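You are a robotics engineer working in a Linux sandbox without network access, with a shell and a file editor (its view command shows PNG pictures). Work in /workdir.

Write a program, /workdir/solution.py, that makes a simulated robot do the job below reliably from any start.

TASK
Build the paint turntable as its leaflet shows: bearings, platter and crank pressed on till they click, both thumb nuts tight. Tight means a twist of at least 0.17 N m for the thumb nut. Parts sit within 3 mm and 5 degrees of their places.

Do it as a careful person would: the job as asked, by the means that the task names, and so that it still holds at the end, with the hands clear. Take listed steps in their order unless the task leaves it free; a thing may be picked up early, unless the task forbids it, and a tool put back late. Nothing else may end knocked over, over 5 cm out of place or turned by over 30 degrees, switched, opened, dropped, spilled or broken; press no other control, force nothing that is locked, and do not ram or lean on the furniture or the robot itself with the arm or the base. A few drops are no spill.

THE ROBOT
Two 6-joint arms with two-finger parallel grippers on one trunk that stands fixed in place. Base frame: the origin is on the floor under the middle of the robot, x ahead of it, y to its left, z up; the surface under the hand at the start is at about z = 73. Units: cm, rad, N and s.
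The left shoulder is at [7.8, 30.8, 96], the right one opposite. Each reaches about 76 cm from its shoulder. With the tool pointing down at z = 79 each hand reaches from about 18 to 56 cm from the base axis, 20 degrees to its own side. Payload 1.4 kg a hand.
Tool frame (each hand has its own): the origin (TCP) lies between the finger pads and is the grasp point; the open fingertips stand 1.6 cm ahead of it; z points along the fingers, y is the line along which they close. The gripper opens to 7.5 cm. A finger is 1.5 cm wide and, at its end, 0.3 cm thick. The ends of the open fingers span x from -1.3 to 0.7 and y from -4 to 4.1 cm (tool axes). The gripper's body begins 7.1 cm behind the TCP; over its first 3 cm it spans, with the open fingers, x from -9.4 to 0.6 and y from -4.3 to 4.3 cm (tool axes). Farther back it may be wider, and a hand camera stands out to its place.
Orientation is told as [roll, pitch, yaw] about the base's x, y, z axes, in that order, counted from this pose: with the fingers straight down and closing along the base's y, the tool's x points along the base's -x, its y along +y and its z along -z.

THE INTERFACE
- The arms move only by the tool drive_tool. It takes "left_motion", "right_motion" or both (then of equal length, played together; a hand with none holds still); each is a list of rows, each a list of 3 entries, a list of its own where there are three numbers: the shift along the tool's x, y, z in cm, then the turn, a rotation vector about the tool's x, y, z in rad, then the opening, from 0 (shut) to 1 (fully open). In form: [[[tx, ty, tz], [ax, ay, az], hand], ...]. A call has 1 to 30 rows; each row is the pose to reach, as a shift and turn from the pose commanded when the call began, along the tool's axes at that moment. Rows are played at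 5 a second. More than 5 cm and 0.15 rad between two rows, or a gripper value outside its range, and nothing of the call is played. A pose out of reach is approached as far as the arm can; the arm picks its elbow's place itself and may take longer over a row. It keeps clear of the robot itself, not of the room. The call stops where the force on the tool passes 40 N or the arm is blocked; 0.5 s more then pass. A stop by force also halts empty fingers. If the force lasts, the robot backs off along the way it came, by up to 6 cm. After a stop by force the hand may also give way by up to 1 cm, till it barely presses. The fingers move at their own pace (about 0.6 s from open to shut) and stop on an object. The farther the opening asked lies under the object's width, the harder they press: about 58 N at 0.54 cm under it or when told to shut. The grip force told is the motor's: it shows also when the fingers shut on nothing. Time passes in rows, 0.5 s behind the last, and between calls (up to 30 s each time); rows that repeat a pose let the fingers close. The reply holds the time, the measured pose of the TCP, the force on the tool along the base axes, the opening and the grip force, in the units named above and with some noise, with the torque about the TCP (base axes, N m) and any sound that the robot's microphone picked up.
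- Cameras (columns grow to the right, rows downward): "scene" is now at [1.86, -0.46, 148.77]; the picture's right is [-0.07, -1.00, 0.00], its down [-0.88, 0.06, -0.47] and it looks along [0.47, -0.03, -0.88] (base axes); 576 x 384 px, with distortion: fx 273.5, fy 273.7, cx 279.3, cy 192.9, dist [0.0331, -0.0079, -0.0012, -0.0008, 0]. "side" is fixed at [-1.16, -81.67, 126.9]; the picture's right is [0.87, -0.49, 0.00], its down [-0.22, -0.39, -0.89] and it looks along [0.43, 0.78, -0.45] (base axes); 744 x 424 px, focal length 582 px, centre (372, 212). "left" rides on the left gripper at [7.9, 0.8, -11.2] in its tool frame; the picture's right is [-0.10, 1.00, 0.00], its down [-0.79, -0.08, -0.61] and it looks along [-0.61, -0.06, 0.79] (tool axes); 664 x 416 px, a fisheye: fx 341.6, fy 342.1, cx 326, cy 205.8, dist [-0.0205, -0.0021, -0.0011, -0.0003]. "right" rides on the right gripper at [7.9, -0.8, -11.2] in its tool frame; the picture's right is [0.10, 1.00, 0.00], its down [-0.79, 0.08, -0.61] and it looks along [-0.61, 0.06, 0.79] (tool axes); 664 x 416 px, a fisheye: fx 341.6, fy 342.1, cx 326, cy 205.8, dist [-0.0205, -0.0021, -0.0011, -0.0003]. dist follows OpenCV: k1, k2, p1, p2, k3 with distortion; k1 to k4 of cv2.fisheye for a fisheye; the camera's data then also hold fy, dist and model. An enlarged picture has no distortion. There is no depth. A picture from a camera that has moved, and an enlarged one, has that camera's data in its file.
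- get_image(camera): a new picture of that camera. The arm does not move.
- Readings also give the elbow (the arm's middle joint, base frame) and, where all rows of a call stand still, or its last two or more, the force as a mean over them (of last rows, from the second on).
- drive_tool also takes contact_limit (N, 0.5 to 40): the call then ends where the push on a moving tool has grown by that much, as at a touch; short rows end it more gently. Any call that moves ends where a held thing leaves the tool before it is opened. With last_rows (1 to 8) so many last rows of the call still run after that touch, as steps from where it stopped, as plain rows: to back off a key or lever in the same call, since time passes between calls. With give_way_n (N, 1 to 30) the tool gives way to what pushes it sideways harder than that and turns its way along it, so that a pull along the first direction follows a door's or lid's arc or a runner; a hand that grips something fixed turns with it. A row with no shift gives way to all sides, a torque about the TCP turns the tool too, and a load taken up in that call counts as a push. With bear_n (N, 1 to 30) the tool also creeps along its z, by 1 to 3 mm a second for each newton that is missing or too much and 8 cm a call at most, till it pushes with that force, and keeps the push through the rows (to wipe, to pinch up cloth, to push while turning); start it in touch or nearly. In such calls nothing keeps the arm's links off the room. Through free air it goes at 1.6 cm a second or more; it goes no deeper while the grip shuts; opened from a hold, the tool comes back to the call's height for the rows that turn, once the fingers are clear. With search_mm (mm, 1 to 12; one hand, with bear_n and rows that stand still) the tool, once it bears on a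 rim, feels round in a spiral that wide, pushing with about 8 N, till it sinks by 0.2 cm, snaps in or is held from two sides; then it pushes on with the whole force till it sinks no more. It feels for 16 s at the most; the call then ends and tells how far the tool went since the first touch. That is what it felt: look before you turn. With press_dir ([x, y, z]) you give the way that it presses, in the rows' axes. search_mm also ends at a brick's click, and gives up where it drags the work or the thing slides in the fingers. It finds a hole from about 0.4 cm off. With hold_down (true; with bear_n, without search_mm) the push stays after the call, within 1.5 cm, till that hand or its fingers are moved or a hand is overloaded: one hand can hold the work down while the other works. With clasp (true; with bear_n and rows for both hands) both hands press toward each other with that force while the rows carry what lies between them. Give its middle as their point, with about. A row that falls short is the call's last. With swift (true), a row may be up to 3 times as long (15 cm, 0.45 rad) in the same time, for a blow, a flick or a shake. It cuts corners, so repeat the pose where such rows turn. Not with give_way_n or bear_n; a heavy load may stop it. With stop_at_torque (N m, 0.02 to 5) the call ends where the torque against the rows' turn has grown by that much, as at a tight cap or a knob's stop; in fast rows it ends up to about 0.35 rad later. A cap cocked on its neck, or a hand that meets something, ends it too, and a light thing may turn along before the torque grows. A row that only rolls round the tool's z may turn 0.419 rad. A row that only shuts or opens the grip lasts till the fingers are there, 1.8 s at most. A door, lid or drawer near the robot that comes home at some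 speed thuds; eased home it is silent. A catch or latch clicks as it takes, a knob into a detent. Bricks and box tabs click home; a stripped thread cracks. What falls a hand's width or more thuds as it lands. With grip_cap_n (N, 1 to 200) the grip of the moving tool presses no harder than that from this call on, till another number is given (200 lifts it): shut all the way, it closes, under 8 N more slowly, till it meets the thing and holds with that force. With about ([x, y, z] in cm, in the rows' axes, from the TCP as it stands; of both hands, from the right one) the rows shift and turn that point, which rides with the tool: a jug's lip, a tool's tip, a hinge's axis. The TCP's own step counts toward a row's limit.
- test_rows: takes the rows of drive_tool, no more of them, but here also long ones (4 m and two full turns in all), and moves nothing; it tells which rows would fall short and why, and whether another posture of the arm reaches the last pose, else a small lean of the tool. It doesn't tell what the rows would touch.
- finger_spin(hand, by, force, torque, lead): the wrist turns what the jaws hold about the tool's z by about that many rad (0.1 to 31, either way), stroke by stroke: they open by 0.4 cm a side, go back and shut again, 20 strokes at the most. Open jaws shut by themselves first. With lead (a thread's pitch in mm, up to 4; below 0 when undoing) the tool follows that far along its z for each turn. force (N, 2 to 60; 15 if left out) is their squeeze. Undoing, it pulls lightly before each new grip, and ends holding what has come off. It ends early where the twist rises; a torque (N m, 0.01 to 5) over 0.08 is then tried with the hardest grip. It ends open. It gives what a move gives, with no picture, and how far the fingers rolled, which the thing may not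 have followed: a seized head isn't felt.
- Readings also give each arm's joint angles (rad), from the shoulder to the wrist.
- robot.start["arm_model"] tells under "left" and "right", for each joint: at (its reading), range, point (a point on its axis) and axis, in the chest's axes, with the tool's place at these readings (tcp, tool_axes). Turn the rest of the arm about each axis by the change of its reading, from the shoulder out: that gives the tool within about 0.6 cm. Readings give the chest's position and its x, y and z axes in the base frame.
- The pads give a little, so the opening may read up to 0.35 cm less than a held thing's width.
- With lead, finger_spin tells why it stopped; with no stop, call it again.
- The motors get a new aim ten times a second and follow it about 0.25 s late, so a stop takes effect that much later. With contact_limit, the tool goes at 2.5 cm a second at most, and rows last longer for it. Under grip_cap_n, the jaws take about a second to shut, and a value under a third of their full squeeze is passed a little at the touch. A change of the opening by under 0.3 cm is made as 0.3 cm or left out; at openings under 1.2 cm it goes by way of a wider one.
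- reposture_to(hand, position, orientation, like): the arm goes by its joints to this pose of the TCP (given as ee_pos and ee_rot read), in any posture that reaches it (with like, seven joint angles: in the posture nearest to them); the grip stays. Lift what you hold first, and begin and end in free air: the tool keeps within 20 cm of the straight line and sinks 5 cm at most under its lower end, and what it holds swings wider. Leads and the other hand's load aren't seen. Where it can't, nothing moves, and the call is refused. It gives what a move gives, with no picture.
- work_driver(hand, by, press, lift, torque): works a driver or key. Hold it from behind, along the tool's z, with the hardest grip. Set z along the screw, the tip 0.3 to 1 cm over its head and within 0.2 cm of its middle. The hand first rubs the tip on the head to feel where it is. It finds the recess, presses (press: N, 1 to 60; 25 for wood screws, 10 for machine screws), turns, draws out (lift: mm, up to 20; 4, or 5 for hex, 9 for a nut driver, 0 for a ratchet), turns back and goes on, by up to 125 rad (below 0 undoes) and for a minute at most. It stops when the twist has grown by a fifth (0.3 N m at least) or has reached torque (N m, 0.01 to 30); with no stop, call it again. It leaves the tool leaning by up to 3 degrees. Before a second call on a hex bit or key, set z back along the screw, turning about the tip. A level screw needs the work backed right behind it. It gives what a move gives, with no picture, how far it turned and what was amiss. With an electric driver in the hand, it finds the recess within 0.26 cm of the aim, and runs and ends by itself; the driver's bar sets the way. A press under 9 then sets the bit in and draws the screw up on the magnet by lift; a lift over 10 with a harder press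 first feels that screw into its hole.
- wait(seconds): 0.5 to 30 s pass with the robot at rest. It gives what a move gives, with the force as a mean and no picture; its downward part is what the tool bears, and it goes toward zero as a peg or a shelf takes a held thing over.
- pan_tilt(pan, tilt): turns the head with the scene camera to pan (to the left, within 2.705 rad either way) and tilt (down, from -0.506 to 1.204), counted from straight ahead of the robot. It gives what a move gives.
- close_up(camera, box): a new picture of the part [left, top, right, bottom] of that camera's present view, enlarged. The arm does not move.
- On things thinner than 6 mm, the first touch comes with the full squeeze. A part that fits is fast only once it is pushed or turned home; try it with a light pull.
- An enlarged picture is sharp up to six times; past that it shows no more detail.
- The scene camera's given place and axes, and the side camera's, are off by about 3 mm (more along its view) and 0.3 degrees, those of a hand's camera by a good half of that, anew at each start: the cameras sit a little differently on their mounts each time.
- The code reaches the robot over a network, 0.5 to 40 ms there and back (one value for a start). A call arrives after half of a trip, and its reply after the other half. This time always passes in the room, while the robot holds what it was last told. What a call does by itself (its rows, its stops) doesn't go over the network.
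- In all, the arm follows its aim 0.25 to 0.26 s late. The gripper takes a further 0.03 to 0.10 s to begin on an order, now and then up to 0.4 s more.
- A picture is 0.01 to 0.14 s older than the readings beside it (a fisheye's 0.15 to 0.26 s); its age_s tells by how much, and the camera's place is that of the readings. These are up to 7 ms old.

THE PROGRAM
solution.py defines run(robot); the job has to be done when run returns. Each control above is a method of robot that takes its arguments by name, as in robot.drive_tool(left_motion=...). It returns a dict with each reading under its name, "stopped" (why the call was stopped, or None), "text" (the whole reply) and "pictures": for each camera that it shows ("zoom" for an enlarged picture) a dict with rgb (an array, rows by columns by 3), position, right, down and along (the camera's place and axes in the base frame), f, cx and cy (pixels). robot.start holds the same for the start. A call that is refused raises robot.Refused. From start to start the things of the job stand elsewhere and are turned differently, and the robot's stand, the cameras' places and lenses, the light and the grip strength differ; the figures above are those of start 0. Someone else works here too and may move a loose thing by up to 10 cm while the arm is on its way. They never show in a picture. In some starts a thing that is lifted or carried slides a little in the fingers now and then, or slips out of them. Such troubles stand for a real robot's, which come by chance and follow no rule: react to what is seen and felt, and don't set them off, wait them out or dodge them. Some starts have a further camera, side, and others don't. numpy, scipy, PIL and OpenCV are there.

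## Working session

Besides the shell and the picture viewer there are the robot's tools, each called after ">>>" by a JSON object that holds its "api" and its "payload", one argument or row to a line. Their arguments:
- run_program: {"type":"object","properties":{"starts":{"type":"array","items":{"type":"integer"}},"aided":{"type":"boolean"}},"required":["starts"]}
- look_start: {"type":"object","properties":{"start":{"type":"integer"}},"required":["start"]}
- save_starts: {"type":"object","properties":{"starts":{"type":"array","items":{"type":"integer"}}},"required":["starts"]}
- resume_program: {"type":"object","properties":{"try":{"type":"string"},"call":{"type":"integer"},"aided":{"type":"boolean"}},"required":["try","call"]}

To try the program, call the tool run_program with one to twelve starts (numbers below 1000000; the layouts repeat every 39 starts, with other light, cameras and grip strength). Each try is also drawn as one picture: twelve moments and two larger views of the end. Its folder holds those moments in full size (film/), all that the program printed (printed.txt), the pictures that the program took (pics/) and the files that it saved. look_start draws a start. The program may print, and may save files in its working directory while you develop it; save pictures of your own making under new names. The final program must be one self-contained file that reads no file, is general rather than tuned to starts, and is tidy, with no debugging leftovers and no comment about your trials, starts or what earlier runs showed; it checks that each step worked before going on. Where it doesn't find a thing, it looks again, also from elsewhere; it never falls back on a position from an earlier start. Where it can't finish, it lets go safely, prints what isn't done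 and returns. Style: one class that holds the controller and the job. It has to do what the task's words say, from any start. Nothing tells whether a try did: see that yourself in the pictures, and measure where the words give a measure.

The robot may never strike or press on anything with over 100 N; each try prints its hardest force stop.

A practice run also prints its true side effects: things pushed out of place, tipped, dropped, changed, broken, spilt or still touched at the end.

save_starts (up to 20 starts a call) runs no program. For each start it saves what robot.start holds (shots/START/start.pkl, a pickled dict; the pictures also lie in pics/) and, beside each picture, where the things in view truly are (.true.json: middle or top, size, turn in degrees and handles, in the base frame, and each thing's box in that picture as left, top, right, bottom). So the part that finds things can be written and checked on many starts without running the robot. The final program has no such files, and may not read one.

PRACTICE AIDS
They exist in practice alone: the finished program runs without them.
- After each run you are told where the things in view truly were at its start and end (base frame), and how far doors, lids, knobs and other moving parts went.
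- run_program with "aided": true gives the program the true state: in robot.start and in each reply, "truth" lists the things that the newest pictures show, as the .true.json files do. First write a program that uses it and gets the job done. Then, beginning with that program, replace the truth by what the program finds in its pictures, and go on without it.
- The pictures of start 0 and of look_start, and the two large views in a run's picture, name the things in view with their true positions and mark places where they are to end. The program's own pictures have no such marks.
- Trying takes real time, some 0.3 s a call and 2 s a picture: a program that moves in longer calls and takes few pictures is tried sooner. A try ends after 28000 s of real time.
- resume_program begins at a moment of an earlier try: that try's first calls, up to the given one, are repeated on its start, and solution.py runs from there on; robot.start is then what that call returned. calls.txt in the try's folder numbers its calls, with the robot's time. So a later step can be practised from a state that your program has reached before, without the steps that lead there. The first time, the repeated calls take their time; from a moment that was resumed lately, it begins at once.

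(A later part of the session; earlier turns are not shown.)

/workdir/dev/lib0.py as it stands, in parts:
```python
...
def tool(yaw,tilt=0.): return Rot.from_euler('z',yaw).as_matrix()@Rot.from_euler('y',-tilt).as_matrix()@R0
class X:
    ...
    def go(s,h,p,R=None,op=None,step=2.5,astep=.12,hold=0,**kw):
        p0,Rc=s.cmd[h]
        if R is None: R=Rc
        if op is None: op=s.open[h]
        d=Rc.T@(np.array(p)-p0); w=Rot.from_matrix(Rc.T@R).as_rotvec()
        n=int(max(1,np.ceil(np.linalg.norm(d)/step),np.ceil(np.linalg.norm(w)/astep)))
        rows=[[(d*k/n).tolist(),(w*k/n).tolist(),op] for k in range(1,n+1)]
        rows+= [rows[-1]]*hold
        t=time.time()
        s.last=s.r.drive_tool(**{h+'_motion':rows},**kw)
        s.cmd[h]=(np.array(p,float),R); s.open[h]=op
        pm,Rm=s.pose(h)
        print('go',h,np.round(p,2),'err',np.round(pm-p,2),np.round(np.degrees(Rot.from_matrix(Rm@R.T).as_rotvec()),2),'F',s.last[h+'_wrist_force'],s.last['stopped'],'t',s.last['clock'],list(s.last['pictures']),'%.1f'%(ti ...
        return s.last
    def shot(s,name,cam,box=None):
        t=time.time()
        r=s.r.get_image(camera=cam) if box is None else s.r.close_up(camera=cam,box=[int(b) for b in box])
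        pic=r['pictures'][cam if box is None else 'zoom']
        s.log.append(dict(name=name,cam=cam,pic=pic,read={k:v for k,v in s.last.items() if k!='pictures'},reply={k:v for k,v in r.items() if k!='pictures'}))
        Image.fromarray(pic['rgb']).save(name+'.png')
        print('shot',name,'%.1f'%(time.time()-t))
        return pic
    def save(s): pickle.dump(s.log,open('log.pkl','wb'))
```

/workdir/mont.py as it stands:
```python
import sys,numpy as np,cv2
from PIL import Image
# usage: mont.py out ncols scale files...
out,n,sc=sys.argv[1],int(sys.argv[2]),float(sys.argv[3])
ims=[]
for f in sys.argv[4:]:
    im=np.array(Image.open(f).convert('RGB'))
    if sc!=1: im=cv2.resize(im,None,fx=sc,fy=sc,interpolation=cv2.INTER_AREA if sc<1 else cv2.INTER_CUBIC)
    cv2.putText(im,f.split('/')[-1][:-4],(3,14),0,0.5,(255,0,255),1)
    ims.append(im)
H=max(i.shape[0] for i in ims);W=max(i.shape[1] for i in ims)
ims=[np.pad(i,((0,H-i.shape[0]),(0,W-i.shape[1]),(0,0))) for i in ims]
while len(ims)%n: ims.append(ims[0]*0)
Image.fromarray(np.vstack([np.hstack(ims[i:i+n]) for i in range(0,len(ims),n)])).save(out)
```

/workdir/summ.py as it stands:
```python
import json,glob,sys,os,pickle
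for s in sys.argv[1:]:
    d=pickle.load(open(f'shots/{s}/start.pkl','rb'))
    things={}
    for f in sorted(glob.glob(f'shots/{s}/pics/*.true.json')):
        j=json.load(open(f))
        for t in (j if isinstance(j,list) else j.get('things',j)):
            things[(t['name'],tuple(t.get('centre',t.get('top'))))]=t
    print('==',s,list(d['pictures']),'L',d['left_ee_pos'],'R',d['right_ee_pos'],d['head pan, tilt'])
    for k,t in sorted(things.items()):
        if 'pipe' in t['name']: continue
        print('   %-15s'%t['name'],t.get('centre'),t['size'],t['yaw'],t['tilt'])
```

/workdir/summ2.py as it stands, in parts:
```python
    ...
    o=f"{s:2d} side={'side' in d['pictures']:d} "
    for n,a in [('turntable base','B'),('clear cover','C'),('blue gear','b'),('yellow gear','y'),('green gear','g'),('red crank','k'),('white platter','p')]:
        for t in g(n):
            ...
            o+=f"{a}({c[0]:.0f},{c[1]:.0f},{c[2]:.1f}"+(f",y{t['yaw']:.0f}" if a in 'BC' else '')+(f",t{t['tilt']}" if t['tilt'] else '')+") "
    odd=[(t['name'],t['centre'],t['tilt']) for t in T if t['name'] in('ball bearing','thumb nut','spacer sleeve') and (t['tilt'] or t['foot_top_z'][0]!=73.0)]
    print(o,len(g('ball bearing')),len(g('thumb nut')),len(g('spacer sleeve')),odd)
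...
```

View /workdir/pics/m.png

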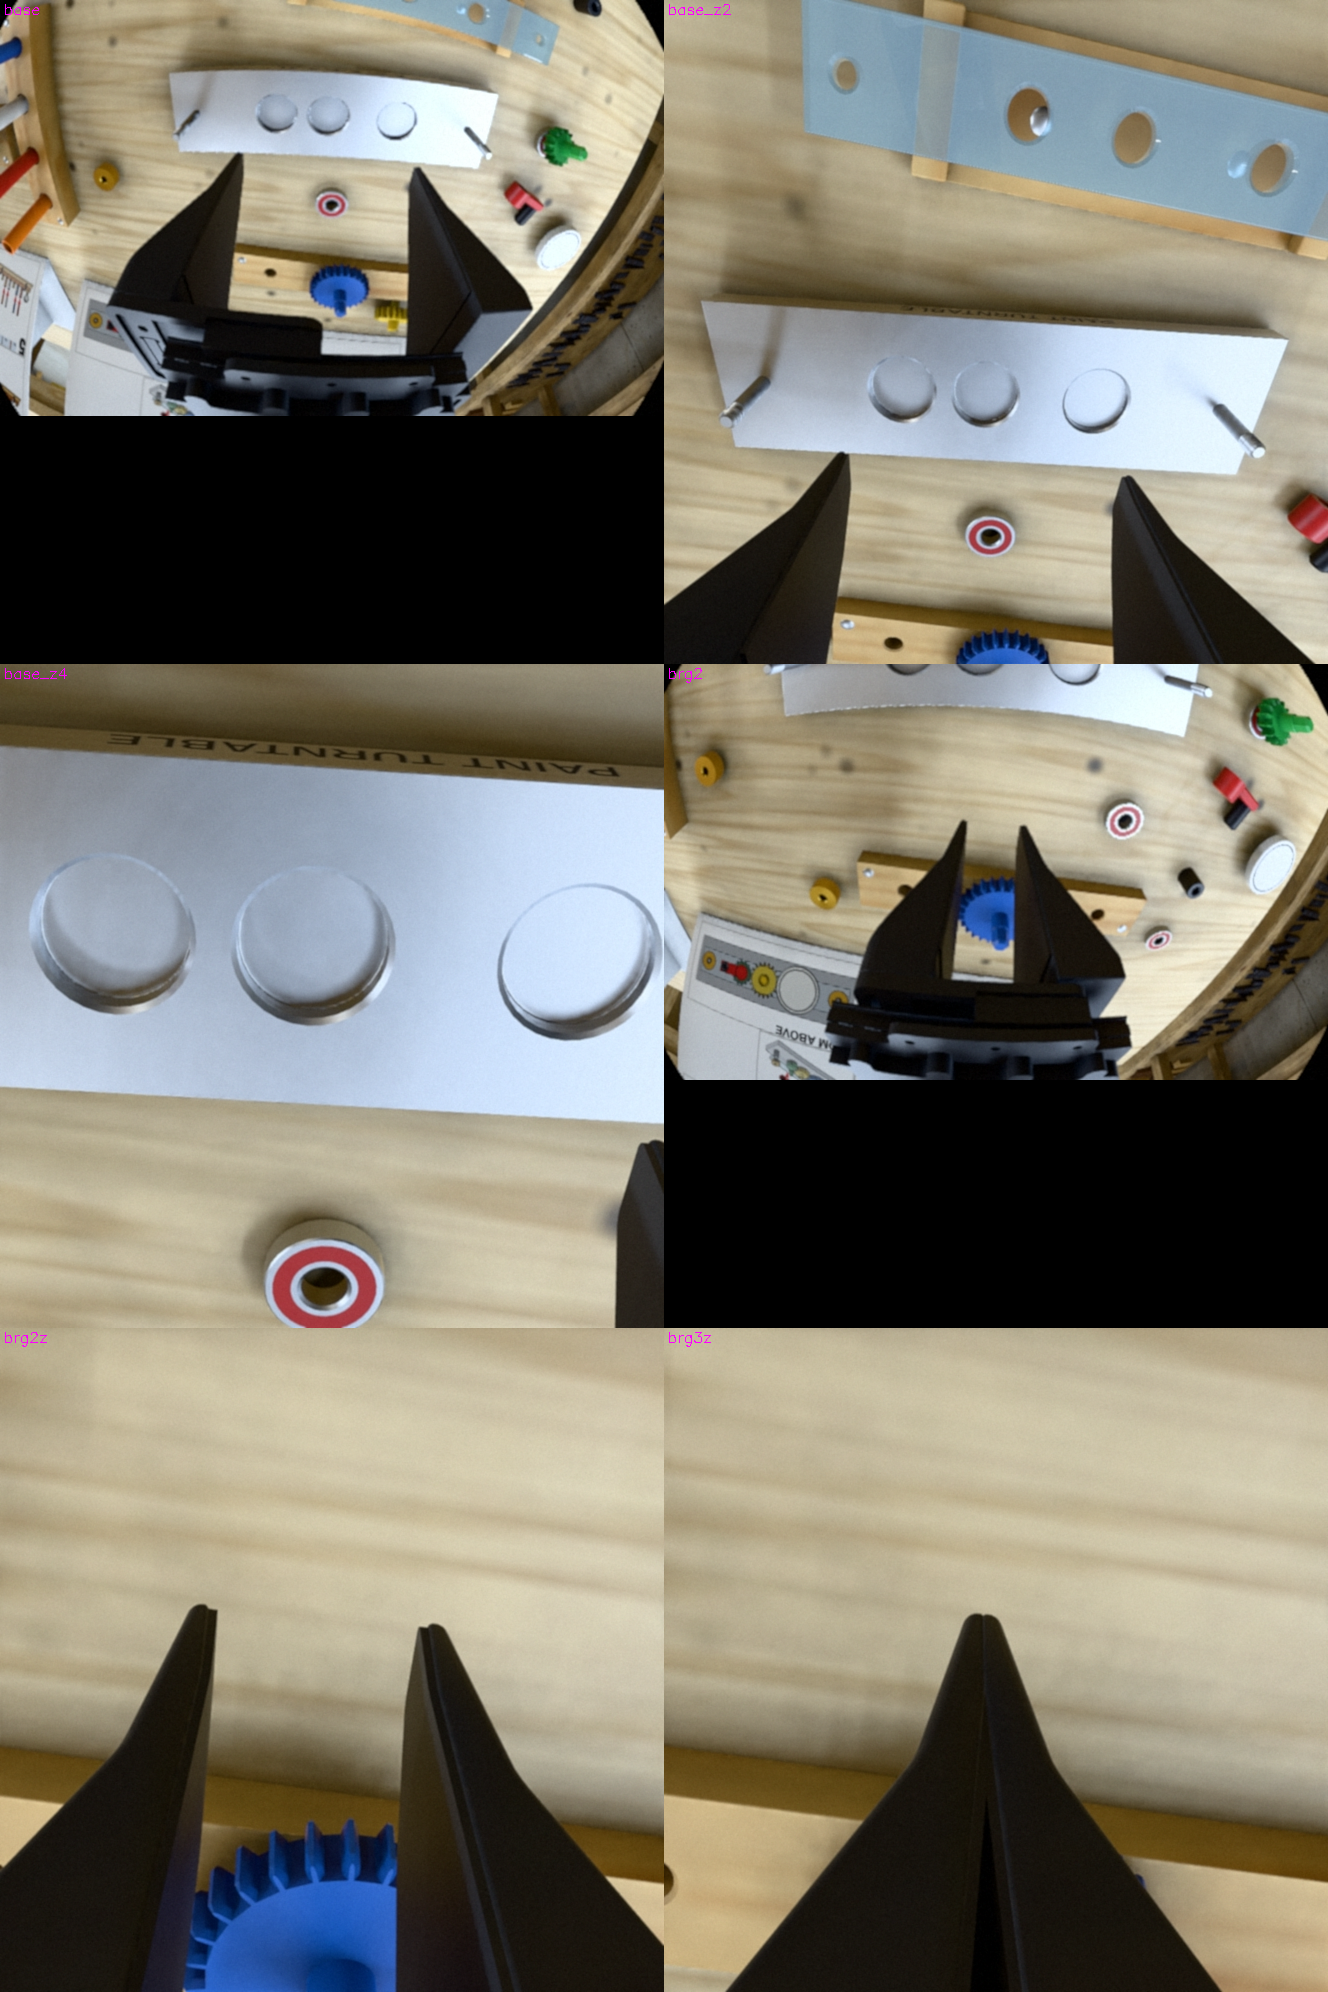

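```bash
cd /workdir && python3 - <<'EOF'
import pickle,numpy as np
L=pickle.load(open('runs/004_start0/log.pkl','rb'))
for l in L:
    print(l['name'],{k:(np.round(v,4).tolist() if k!='model' else v) for k,v in l['pic'].items() if k!='rgb'},l['reply'].keys(),l['reply']['text'][:100].replace('\n',' '))
EOF
cat >> dev/lib0.py <<'EOF'
def cam_axes(pic): return np.array([pic['right'],pic['down'],pic['along']]).T
CAM={'left':(np.array([7.9,.8,-11.2]),np.array([[-.1,1,0],[-.79,-.08,-.61],[-.61,-.06,.79]]).T),'right':(np.array([7.9,-.8,-11.2]),np.array([[.1,1,0],[-.79,.08,-.61],[-.61,.06,.79]]).T)}
def proj(pic,P):
    v=(np.array(P)-pic['position'])@cam_axes(pic)
    if pic.get('model')=='fisheye':
        r=np.hypot(v[0],v[1]); th=np.arctan2(r,v[2]); d=pic['dist']
        td=th*(1+d[0]*th**2+d[1]*th**4+d[2]*th**6+d[3]*th**8)
        return np.array([pic['cx']+pic['f']*td*v[0]/r,pic['cy']+pic['fy']*td*v[1]/r])
    return np.array([pic['cx']+pic['f']*v[0]/v[2],pic['cy']+pic['f']*v[1]/v[2]])
def box(u,s): return [u[0]-s,u[1]-s,u[0]+s,u[1]+s]
def T(r,name): return [t for t in r['truth'] if t['name']==name]
EOF
cat > dev/e2.py <<'EOF'
def run(robot):
    x=X(robot)
    tr={t['name']:t for t in robot.start['truth']}
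    side=robot.start['pictures']['side']
    for n,t in tr.items():
        if 'pipe' in n: continue
        x.shot('side_'+n.replace(' ','_'),'side',box(proj(side,t['centre']),30))
    h='right'
    for n in ['green gear','red crank','spacer sleeve','thumb nut','blue gear','clear cover','turntable base']:
        c=np.array(tr[n]['centre'])
        az=np.arctan2(c[1]+30,c[0]-6); d=np.hypot(c[1]+30,c[0]-6)
        u=np.array([np.cos(az),np.sin(az),0])
        for k,(tilt,back,z) in enumerate([(0,2,80),(0.55,5,82)]):
            p=c-u*back; p[2]=z
            if d-back>47+tilt*25: p=p-u*(d-back-47-tilt*25)
            x.go(h,[p[0],p[1],86],tool(az,tilt)); x.go(h,p,tool(az,tilt),hold=2)
            pic=x.shot('%s_%d'%(n.replace(' ','_'),k),h)
            x.shot('%s_%dz'%(n.replace(' ','_'),k),h,np.clip(box(proj(pic,c),75),0,[664,416,664,416]))
        x.go(h,[p[0],p[1],88])
    x.go(h,[30,-30,95],tool(0))
    h='left'
    for n in ['white platter','yellow gear']:
        c=np.array(tr[n]['centre'])
        az=np.arctan2(c[1]-30,c[0]-6); d=np.hypot(c[1]-30,c[0]-6)
        u=np.array([np.cos(az),np.sin(az),0])
        for k,(tilt,back,z) in enumerate([(0,2,80),(0.55,5,82)]):
            p=c-u*back; p[2]=z
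            if d-back>47+tilt*25: p=p-u*(d-back-47-tilt*25)
            x.go(h,[p[0],p[1],86],tool(az,tilt)); x.go(h,p,tool(az,tilt),hold=2)
            pic=x.shot('%s_%d'%(n.replace(' ','_'),k),h)
            x.shot('%s_%dz'%(n.replace(' ','_'),k),h,np.clip(box(proj(pic,c),75),0,[664,416,664,416]))
        x.go(h,[p[0],p[1],88])
    x.save()
EOF
cat dev/lib0.py dev/e2.py > solution.py; python3 summ.py 12
```

```text
base {'position': [27.8, -19.03, 95.58], 'right': [-0.1983, 0.9802, 0.0065], 'down': [0.7799, 0.1538, 0.6068], 'along': [0.5937, 0.1254, -0.7949], 'f': 341.6, 'cx': 326.0, 'cy': 205.8, 'fy': 342.1, 'dist': [-0.0205, -0.0021, -0.0011, -0.0003], 'model': 'fisheye', 'age_s': 0.195} dict_keys(['stopped', 'text', 'taken']) taken
base_z2 {'position': [27.8, -19.03, 95.58], 'right': [-0.1984, 0.9801, 0.0065], 'down': [0.7798, 0.1538, 0.6068], 'along': [0.5937, 0.1254, -0.7948], 'f': 529.7, 'cx': 316.9, 'cy': 537.3, 'age_s': 0.205} dict_keys(['stopped', 'text', '1.55 times; it has an f, cx and cy of its own']) 1.55 times; it has an f, cx and cy of its own
base_z4 {'position': [27.8, -19.03, 95.58], 'right': [-0.1984, 0.9801, 0.0065], 'down': [0.7798, 0.1538, 0.6069], 'along': [0.5938, 0.1255, -0.7948], 'f': 1270.2, 'cx': 302.3, 'cy': 624.7, 'age_s': 0.183} dict_keys(['stopped', 'text', '3.72 times; it has an f, cx and cy of its own']) 3.72 times; it has an f, cx and cy of its own
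brg {'position': [35.92, -17.19, 91.46], 'right': [-0.1921, 0.9814, 0.0093], 'down': [0.7625, 0.1432, 0.6309], 'along': [0.6178, 0.1282, -0.7758], 'f': 341.6, 'cx': 326.0, 'cy': 205.8, 'fy': 342.1, 'dist': [-0.0205, -0.0021, -0.0011, -0.0003], 'model': 'fisheye', 'age_s': 0.201} dict_keys(['stopped', 'text', 'taken']) taken
brg2 {'position': [35.81, -17.27, 91.66], 'right': [-0.1936, 0.9811, 0.0076], 'down': [0.77, 0.1471, 0.6208], 'along': [0.6079, 0.126, -0.784], 'f': 341.6, 'cx': 326.0, 'cy': 205.8, 'fy': 342.1, 'dist': [-0.0205, -0.0021, -0.0011, -0.0003], 'model': 'fisheye', 'age_s': 0.181} dict_keys(['stopped', 'text', 'taken']) taken
brg2z {'position': [35.81, -17.27, 91.66], 'right': [-0.1935, 0.9811, 0.0076], 'down': [0.77, 0.1471, 0.6208], 'along': [0.608, 0.126, -0.784], 'f': 1306.0, 'cx': 302.7, 'cy': 468.1, 'age_s': 0.187} dict_keys(['stopped', 'text', '3.82 times; it has an f, cx and cy of its own']) 3.82 times; it has an f, cx and cy of its own
brg3z {'position': [35.83, -17.28, 91.66], 'right': [-0.1933, 0.9811, 0.0076], 'down': [0.7699, 0.1468, 0.621], 'along': [0.6082, 0.1259, -0.7838], 'f': 1306.0, 'cx': 302.7, 'cy': 468.1, 'age_s': 0.175} dict_keys(['stopped', 'text', '3.82 times; it has an f, cx and cy of its own']) 3.82 times; it has an f, cx and cy of its own
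== 12 ['scene', 'right', 'left', 'side'] L [36.97, 45.55, 94.89] R [33.23, -21.22, 94.84] [-0.36, 1.169]
   ball bearing    [21.2, -2.5, 73.4] [2.6, 2.6, 0.8] -124.0 0
   ball bearing    [21.7, 7.3, 73.4] [2.6, 2.6, 0.8] -113.0 0
   ball bearing    [33.9, 11.6, 73.4] [2.6, 2.6, 0.8] 151.0 0
   blue gear       [52.0, -9.0, 76.0] [5.6, 5.5, 4.7] -90.0 0
   clear cover     [26.9, -8.5, 74.6] [21.3, 3.2, 0.8] -89.0 0
   green gear      [37.5, -27.9, 75.3] [3.2, 3.1, 4.7] 158.0 0
   red crank       [46.1, 2.3, 73.9] [4.5, 2.0, 3.0] -174.0 90
   spacer sleeve   [51.9, 18.3, 74.0] [1.6, 1.6, 2.0] 34.0 0
   spacer sleeve   [59.4, 4.9, 74.0] [1.6, 1.6, 2.0] -28.0 0
   thumb nut       [28.0, 10.8, 73.7] [2.4, 2.4, 1.4] 15.0 0
   thumb nut       [43.5, -17.4, 73.7] [2.4, 2.4, 1.4] 87.0 0
   turntable base  [36.6, -10.3, 75.8] [22.5, 6.0, 5.5] -84.0 0
   white platter   [46.8, 10.8, 74.0] [5.6, 5.6, 2.1] 134.0 0
   yellow gear     [47.4, -27.5, 74.7] [4.4, 4.4, 3.3] -9.0 0
```

>>> {"api": "run_program", "payload": {
  "starts": [12],
  "aided": true
}}

```text
start 12: the program ran to its end; ended at 86 s after 92 calls; force stops 0; side effects: none; picture: runs/005_start12/film.png
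truly, at the start (base frame, cm): turntable base middle [36.6, -10.3, 75.8], turned -84.0 degrees; blue gear middle [52.0, -9.0, 76.0], turned -90.0 degrees; yellow gear middle [47.4, -27.5, 74.7], turned -9.0 degrees; green gear middle [37.5, -27.9, 75.3], turned 158.0 degrees; spacer sleeve middle [51.9, 18.3, 74.0], turned 34.0 degrees; spacer sleeve middle [59.4, 4.9, 74.0], turned -28.0 degrees; clear cover middle [26.9, -8.5, 74.6], turned -89.0 degrees; ball bearing middle [33.9, 11.6, 73.4], turned 151.0 degrees; ball bearing middle [21.7, 7.3, 73.4], turned -113.0 degrees; ball bearing middle [21.2, -2.5, 73.4], turned -124.0 degrees; thumb nut middle [28.0, 10.8, 73.7], turned 15.0 degrees; thumb nut middle [43.5, -17.4, 73.7], turned 87.0 degrees; white platter middle [46.8, 10.8, 74.0], turned 134.0 degrees; red crank middle [46.1, 2.3, 73.9], turned -174.0 degrees; blue pipe middle [31.5, -38.5, 78.1], turned 90.0 degrees; white pipe middle [36.5, -38.5, 78.1], turned 90.0 degrees
truly, at the end (base frame, cm): turntable base middle [36.6, -10.3, 75.8], turned -84.0 degrees; blue gear middle [52.0, -9.0, 76.0], turned -90.0 degrees; yellow gear middle [47.4, -27.5, 74.7], turned -9.0 degrees; green gear middle [37.5, -27.9, 75.3], turned 158.0 degrees; spacer sleeve middle [51.9, 18.3, 74.0], turned 34.0 degrees; spacer sleeve middle [59.4, 4.9, 74.0], turned -28.0 degrees; clear cover middle [26.9, -8.5, 74.6], turned -89.0 degrees; ball bearing middle [33.9, 11.6, 73.4], turned 151.0 degrees; ball bearing middle [21.7, 7.3, 73.4], turned -113.0 degrees; ball bearing middle [21.2, -2.5, 73.4], turned -124.0 degrees; thumb nut middle [28.0, 10.8, 73.7], turned 15.0 degrees; thumb nut middle [43.5, -17.4, 73.7], turned 87.0 degrees; white platter middle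 [46.8, 10.8, 74.0], turned 134.0 degrees; red crank middle [46.1, 2.3, 73.9], turned -174.0 degrees; blue pipe middle [31.5, -38.5, 78.1], turned 90.0 degrees; white pipe middle [36.5, -38.5, 78.1], turned 90.0 degrees
ot clear_cover_0 0.9
shot clear_cover_0z 1.2
go right [ 23.41 -12.09  86.  ] err [-0.07 -0.34 -0.07] [-1.8   0.78 -0.33] F [0.6, 2.1, 1.7] None t 52.7 [] 0.8
go right [ 23.41 -12.09  82.  ] err [0.14 0.02 0.43] [-0.27 -0.69 -0.22] F [1.0, -0.9, 2.9] None t 54.0 [] 0.8
shot clear_cover_1 1.0
shot clear_cover_1z 1.3
go right [ 23.41 -12.09  88.  ] err [ 0.38  0.13 -0.41] [ 0.52 -1.44 -0.23] F [-0.9, 0.3, -2.6] None t 55.7 [] 0.6
go right [ 34.92 -11.38  86.  ] err [0.75 0.75 0.13] [ 2.72 -2.88  1.23] F [-2.7, -2.4, -1.9] None t 57.2 [] 0.7
go right [ 34.92 -11.38  80.  ] err [0.05 0.31 0.86] [ 0.95 -0.2   1.04] F [-0.9, -0.8, 2.3] None t 58.8 [] 0.7
shot turntable_base_0 1.2
shot turntable_base_0z 1.2
go right [ 32.4  -13.01  86.  ] err [-0.68 -0.29 -0.37] [-1.66  2.27  0.6 ] F [3.2, 3.0, 0.4] None t 60.9 [] 0.9
go right [ 32.4  -13.01  82.  ] err [0.05 0.23 0.58] [-0.11 -0.28  0.59] F [-0.5, 0.3, 2.0] None t 62.2 [] 0.7
shot turntable_base_1 1.1
shot turntable_base_1z 1.2
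go right [ 32.4  -13.01  88.  ] err [ 0.29  0.34 -0.44] [ 0.3  -0.9   0.59] F [0.2, 0.6, -2.3] None t 63.9 [] 0.8
go right [ 30 -30  95] err [ 0.43  0.38 -0.16] [ 0.59 -2.06  0.7 ] F [-4.0, 0.0, -1.7] None t 66.0 [] 1.3
go left [44.99 11.65 86.  ] err [ 0.13 -0.02  0.5 ] [-1.2  -1.33 -0.53] F [-7.6, 4.1, -1.4] None t 69.6 [] 1.8
go left [44.99 11.65 80.  ] err [ 0.32 -0.26  1.09] [-0.93 -0.76 -0.41] F [1.1, -1.2, 2.1] None t 71.1 [] 1.0
shot white_platter_0 1.2
shot white_platter_0z 1.3
go left [42.28 12.93 86.  ] err [-1.01  0.47 -0.78] [ 1.82  3.39 -0.07] F [4.3, -2.1, -0.2] None t 73.2 [] 0.9
go left [42.28 12.93 82.  ] err [ 0.2  -0.1   0.82] [ 0.   -0.45 -0.06] F [0.3, -0.5, 3.2] None t 74.6 [] 0.6
shot white_platter_1 1.2
shot white_platter_1z 1.3
go left [42.28 12.93 88.  ] err [ 0.17 -0.11 -0.75] [-0.04 -0.43 -0.21] F [-0.1, 0.4, -2.8] None t 76.3 [] 0.9
go left [33.46 -8.14 86.  ] err [ 1.51 -1.73  0.41] [-4.65 -4.03  0.64] F [-5.4, 9.6, -3.4] None t 78.9 [] 1.5
go left [33.46 -8.14 80.  ] err [-0.16  0.38 -1.18] [1.74 0.63 0.61] F [8.6, -10.8, 0.0] None t 80.5 [] 1.0
shot yellow_gear_0 1.4
shot yellow_gear_0z 1.3
go left [ 41.5 -19.3  86. ] err [0.24 0.05 0.87] [-0.77 -0.69  0.96] F [-4.5, 7.8, -0.6] None t 83.3 [] 1.5
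go left [ 41.5 -19.3  82. ] err [-0.05  0.36 -0.73] [1.03 0.63 1.02] F [7.9, -9.9, -0.5] None t 84.6 [] 0.8
shot yellow_gear_1 1.3
shot yellow_gear_1z 1.3
go left [ 41.5 -19.3  88. ] err [ 0.27  0.11 -0.35] [-0.82 -0.72  1.02] F [-2.6, 2.4, 0.0] None t 86.5 [] 1.1
```

```bash
cd /workdir && R=runs/005_start12; python3 mont.py pics/m.png 3 0.8 $R/green_gear_?z.png $R/red_crank_?z.png $R/spacer_sleeve_?z.png $R/thumb_nut_?z.png $R/blue_gear_1z.png; python3 mont.py pics/m2.png 3 0.8 $R/clear_cover_?z.png $R/white_platter_?z.png $R/yellow_gear_1z.png $R/turntable_base_1z.png; python3 mont.py pics/m3.png 3 0.7 $R/side_*.png
```

```text
(no output)
```

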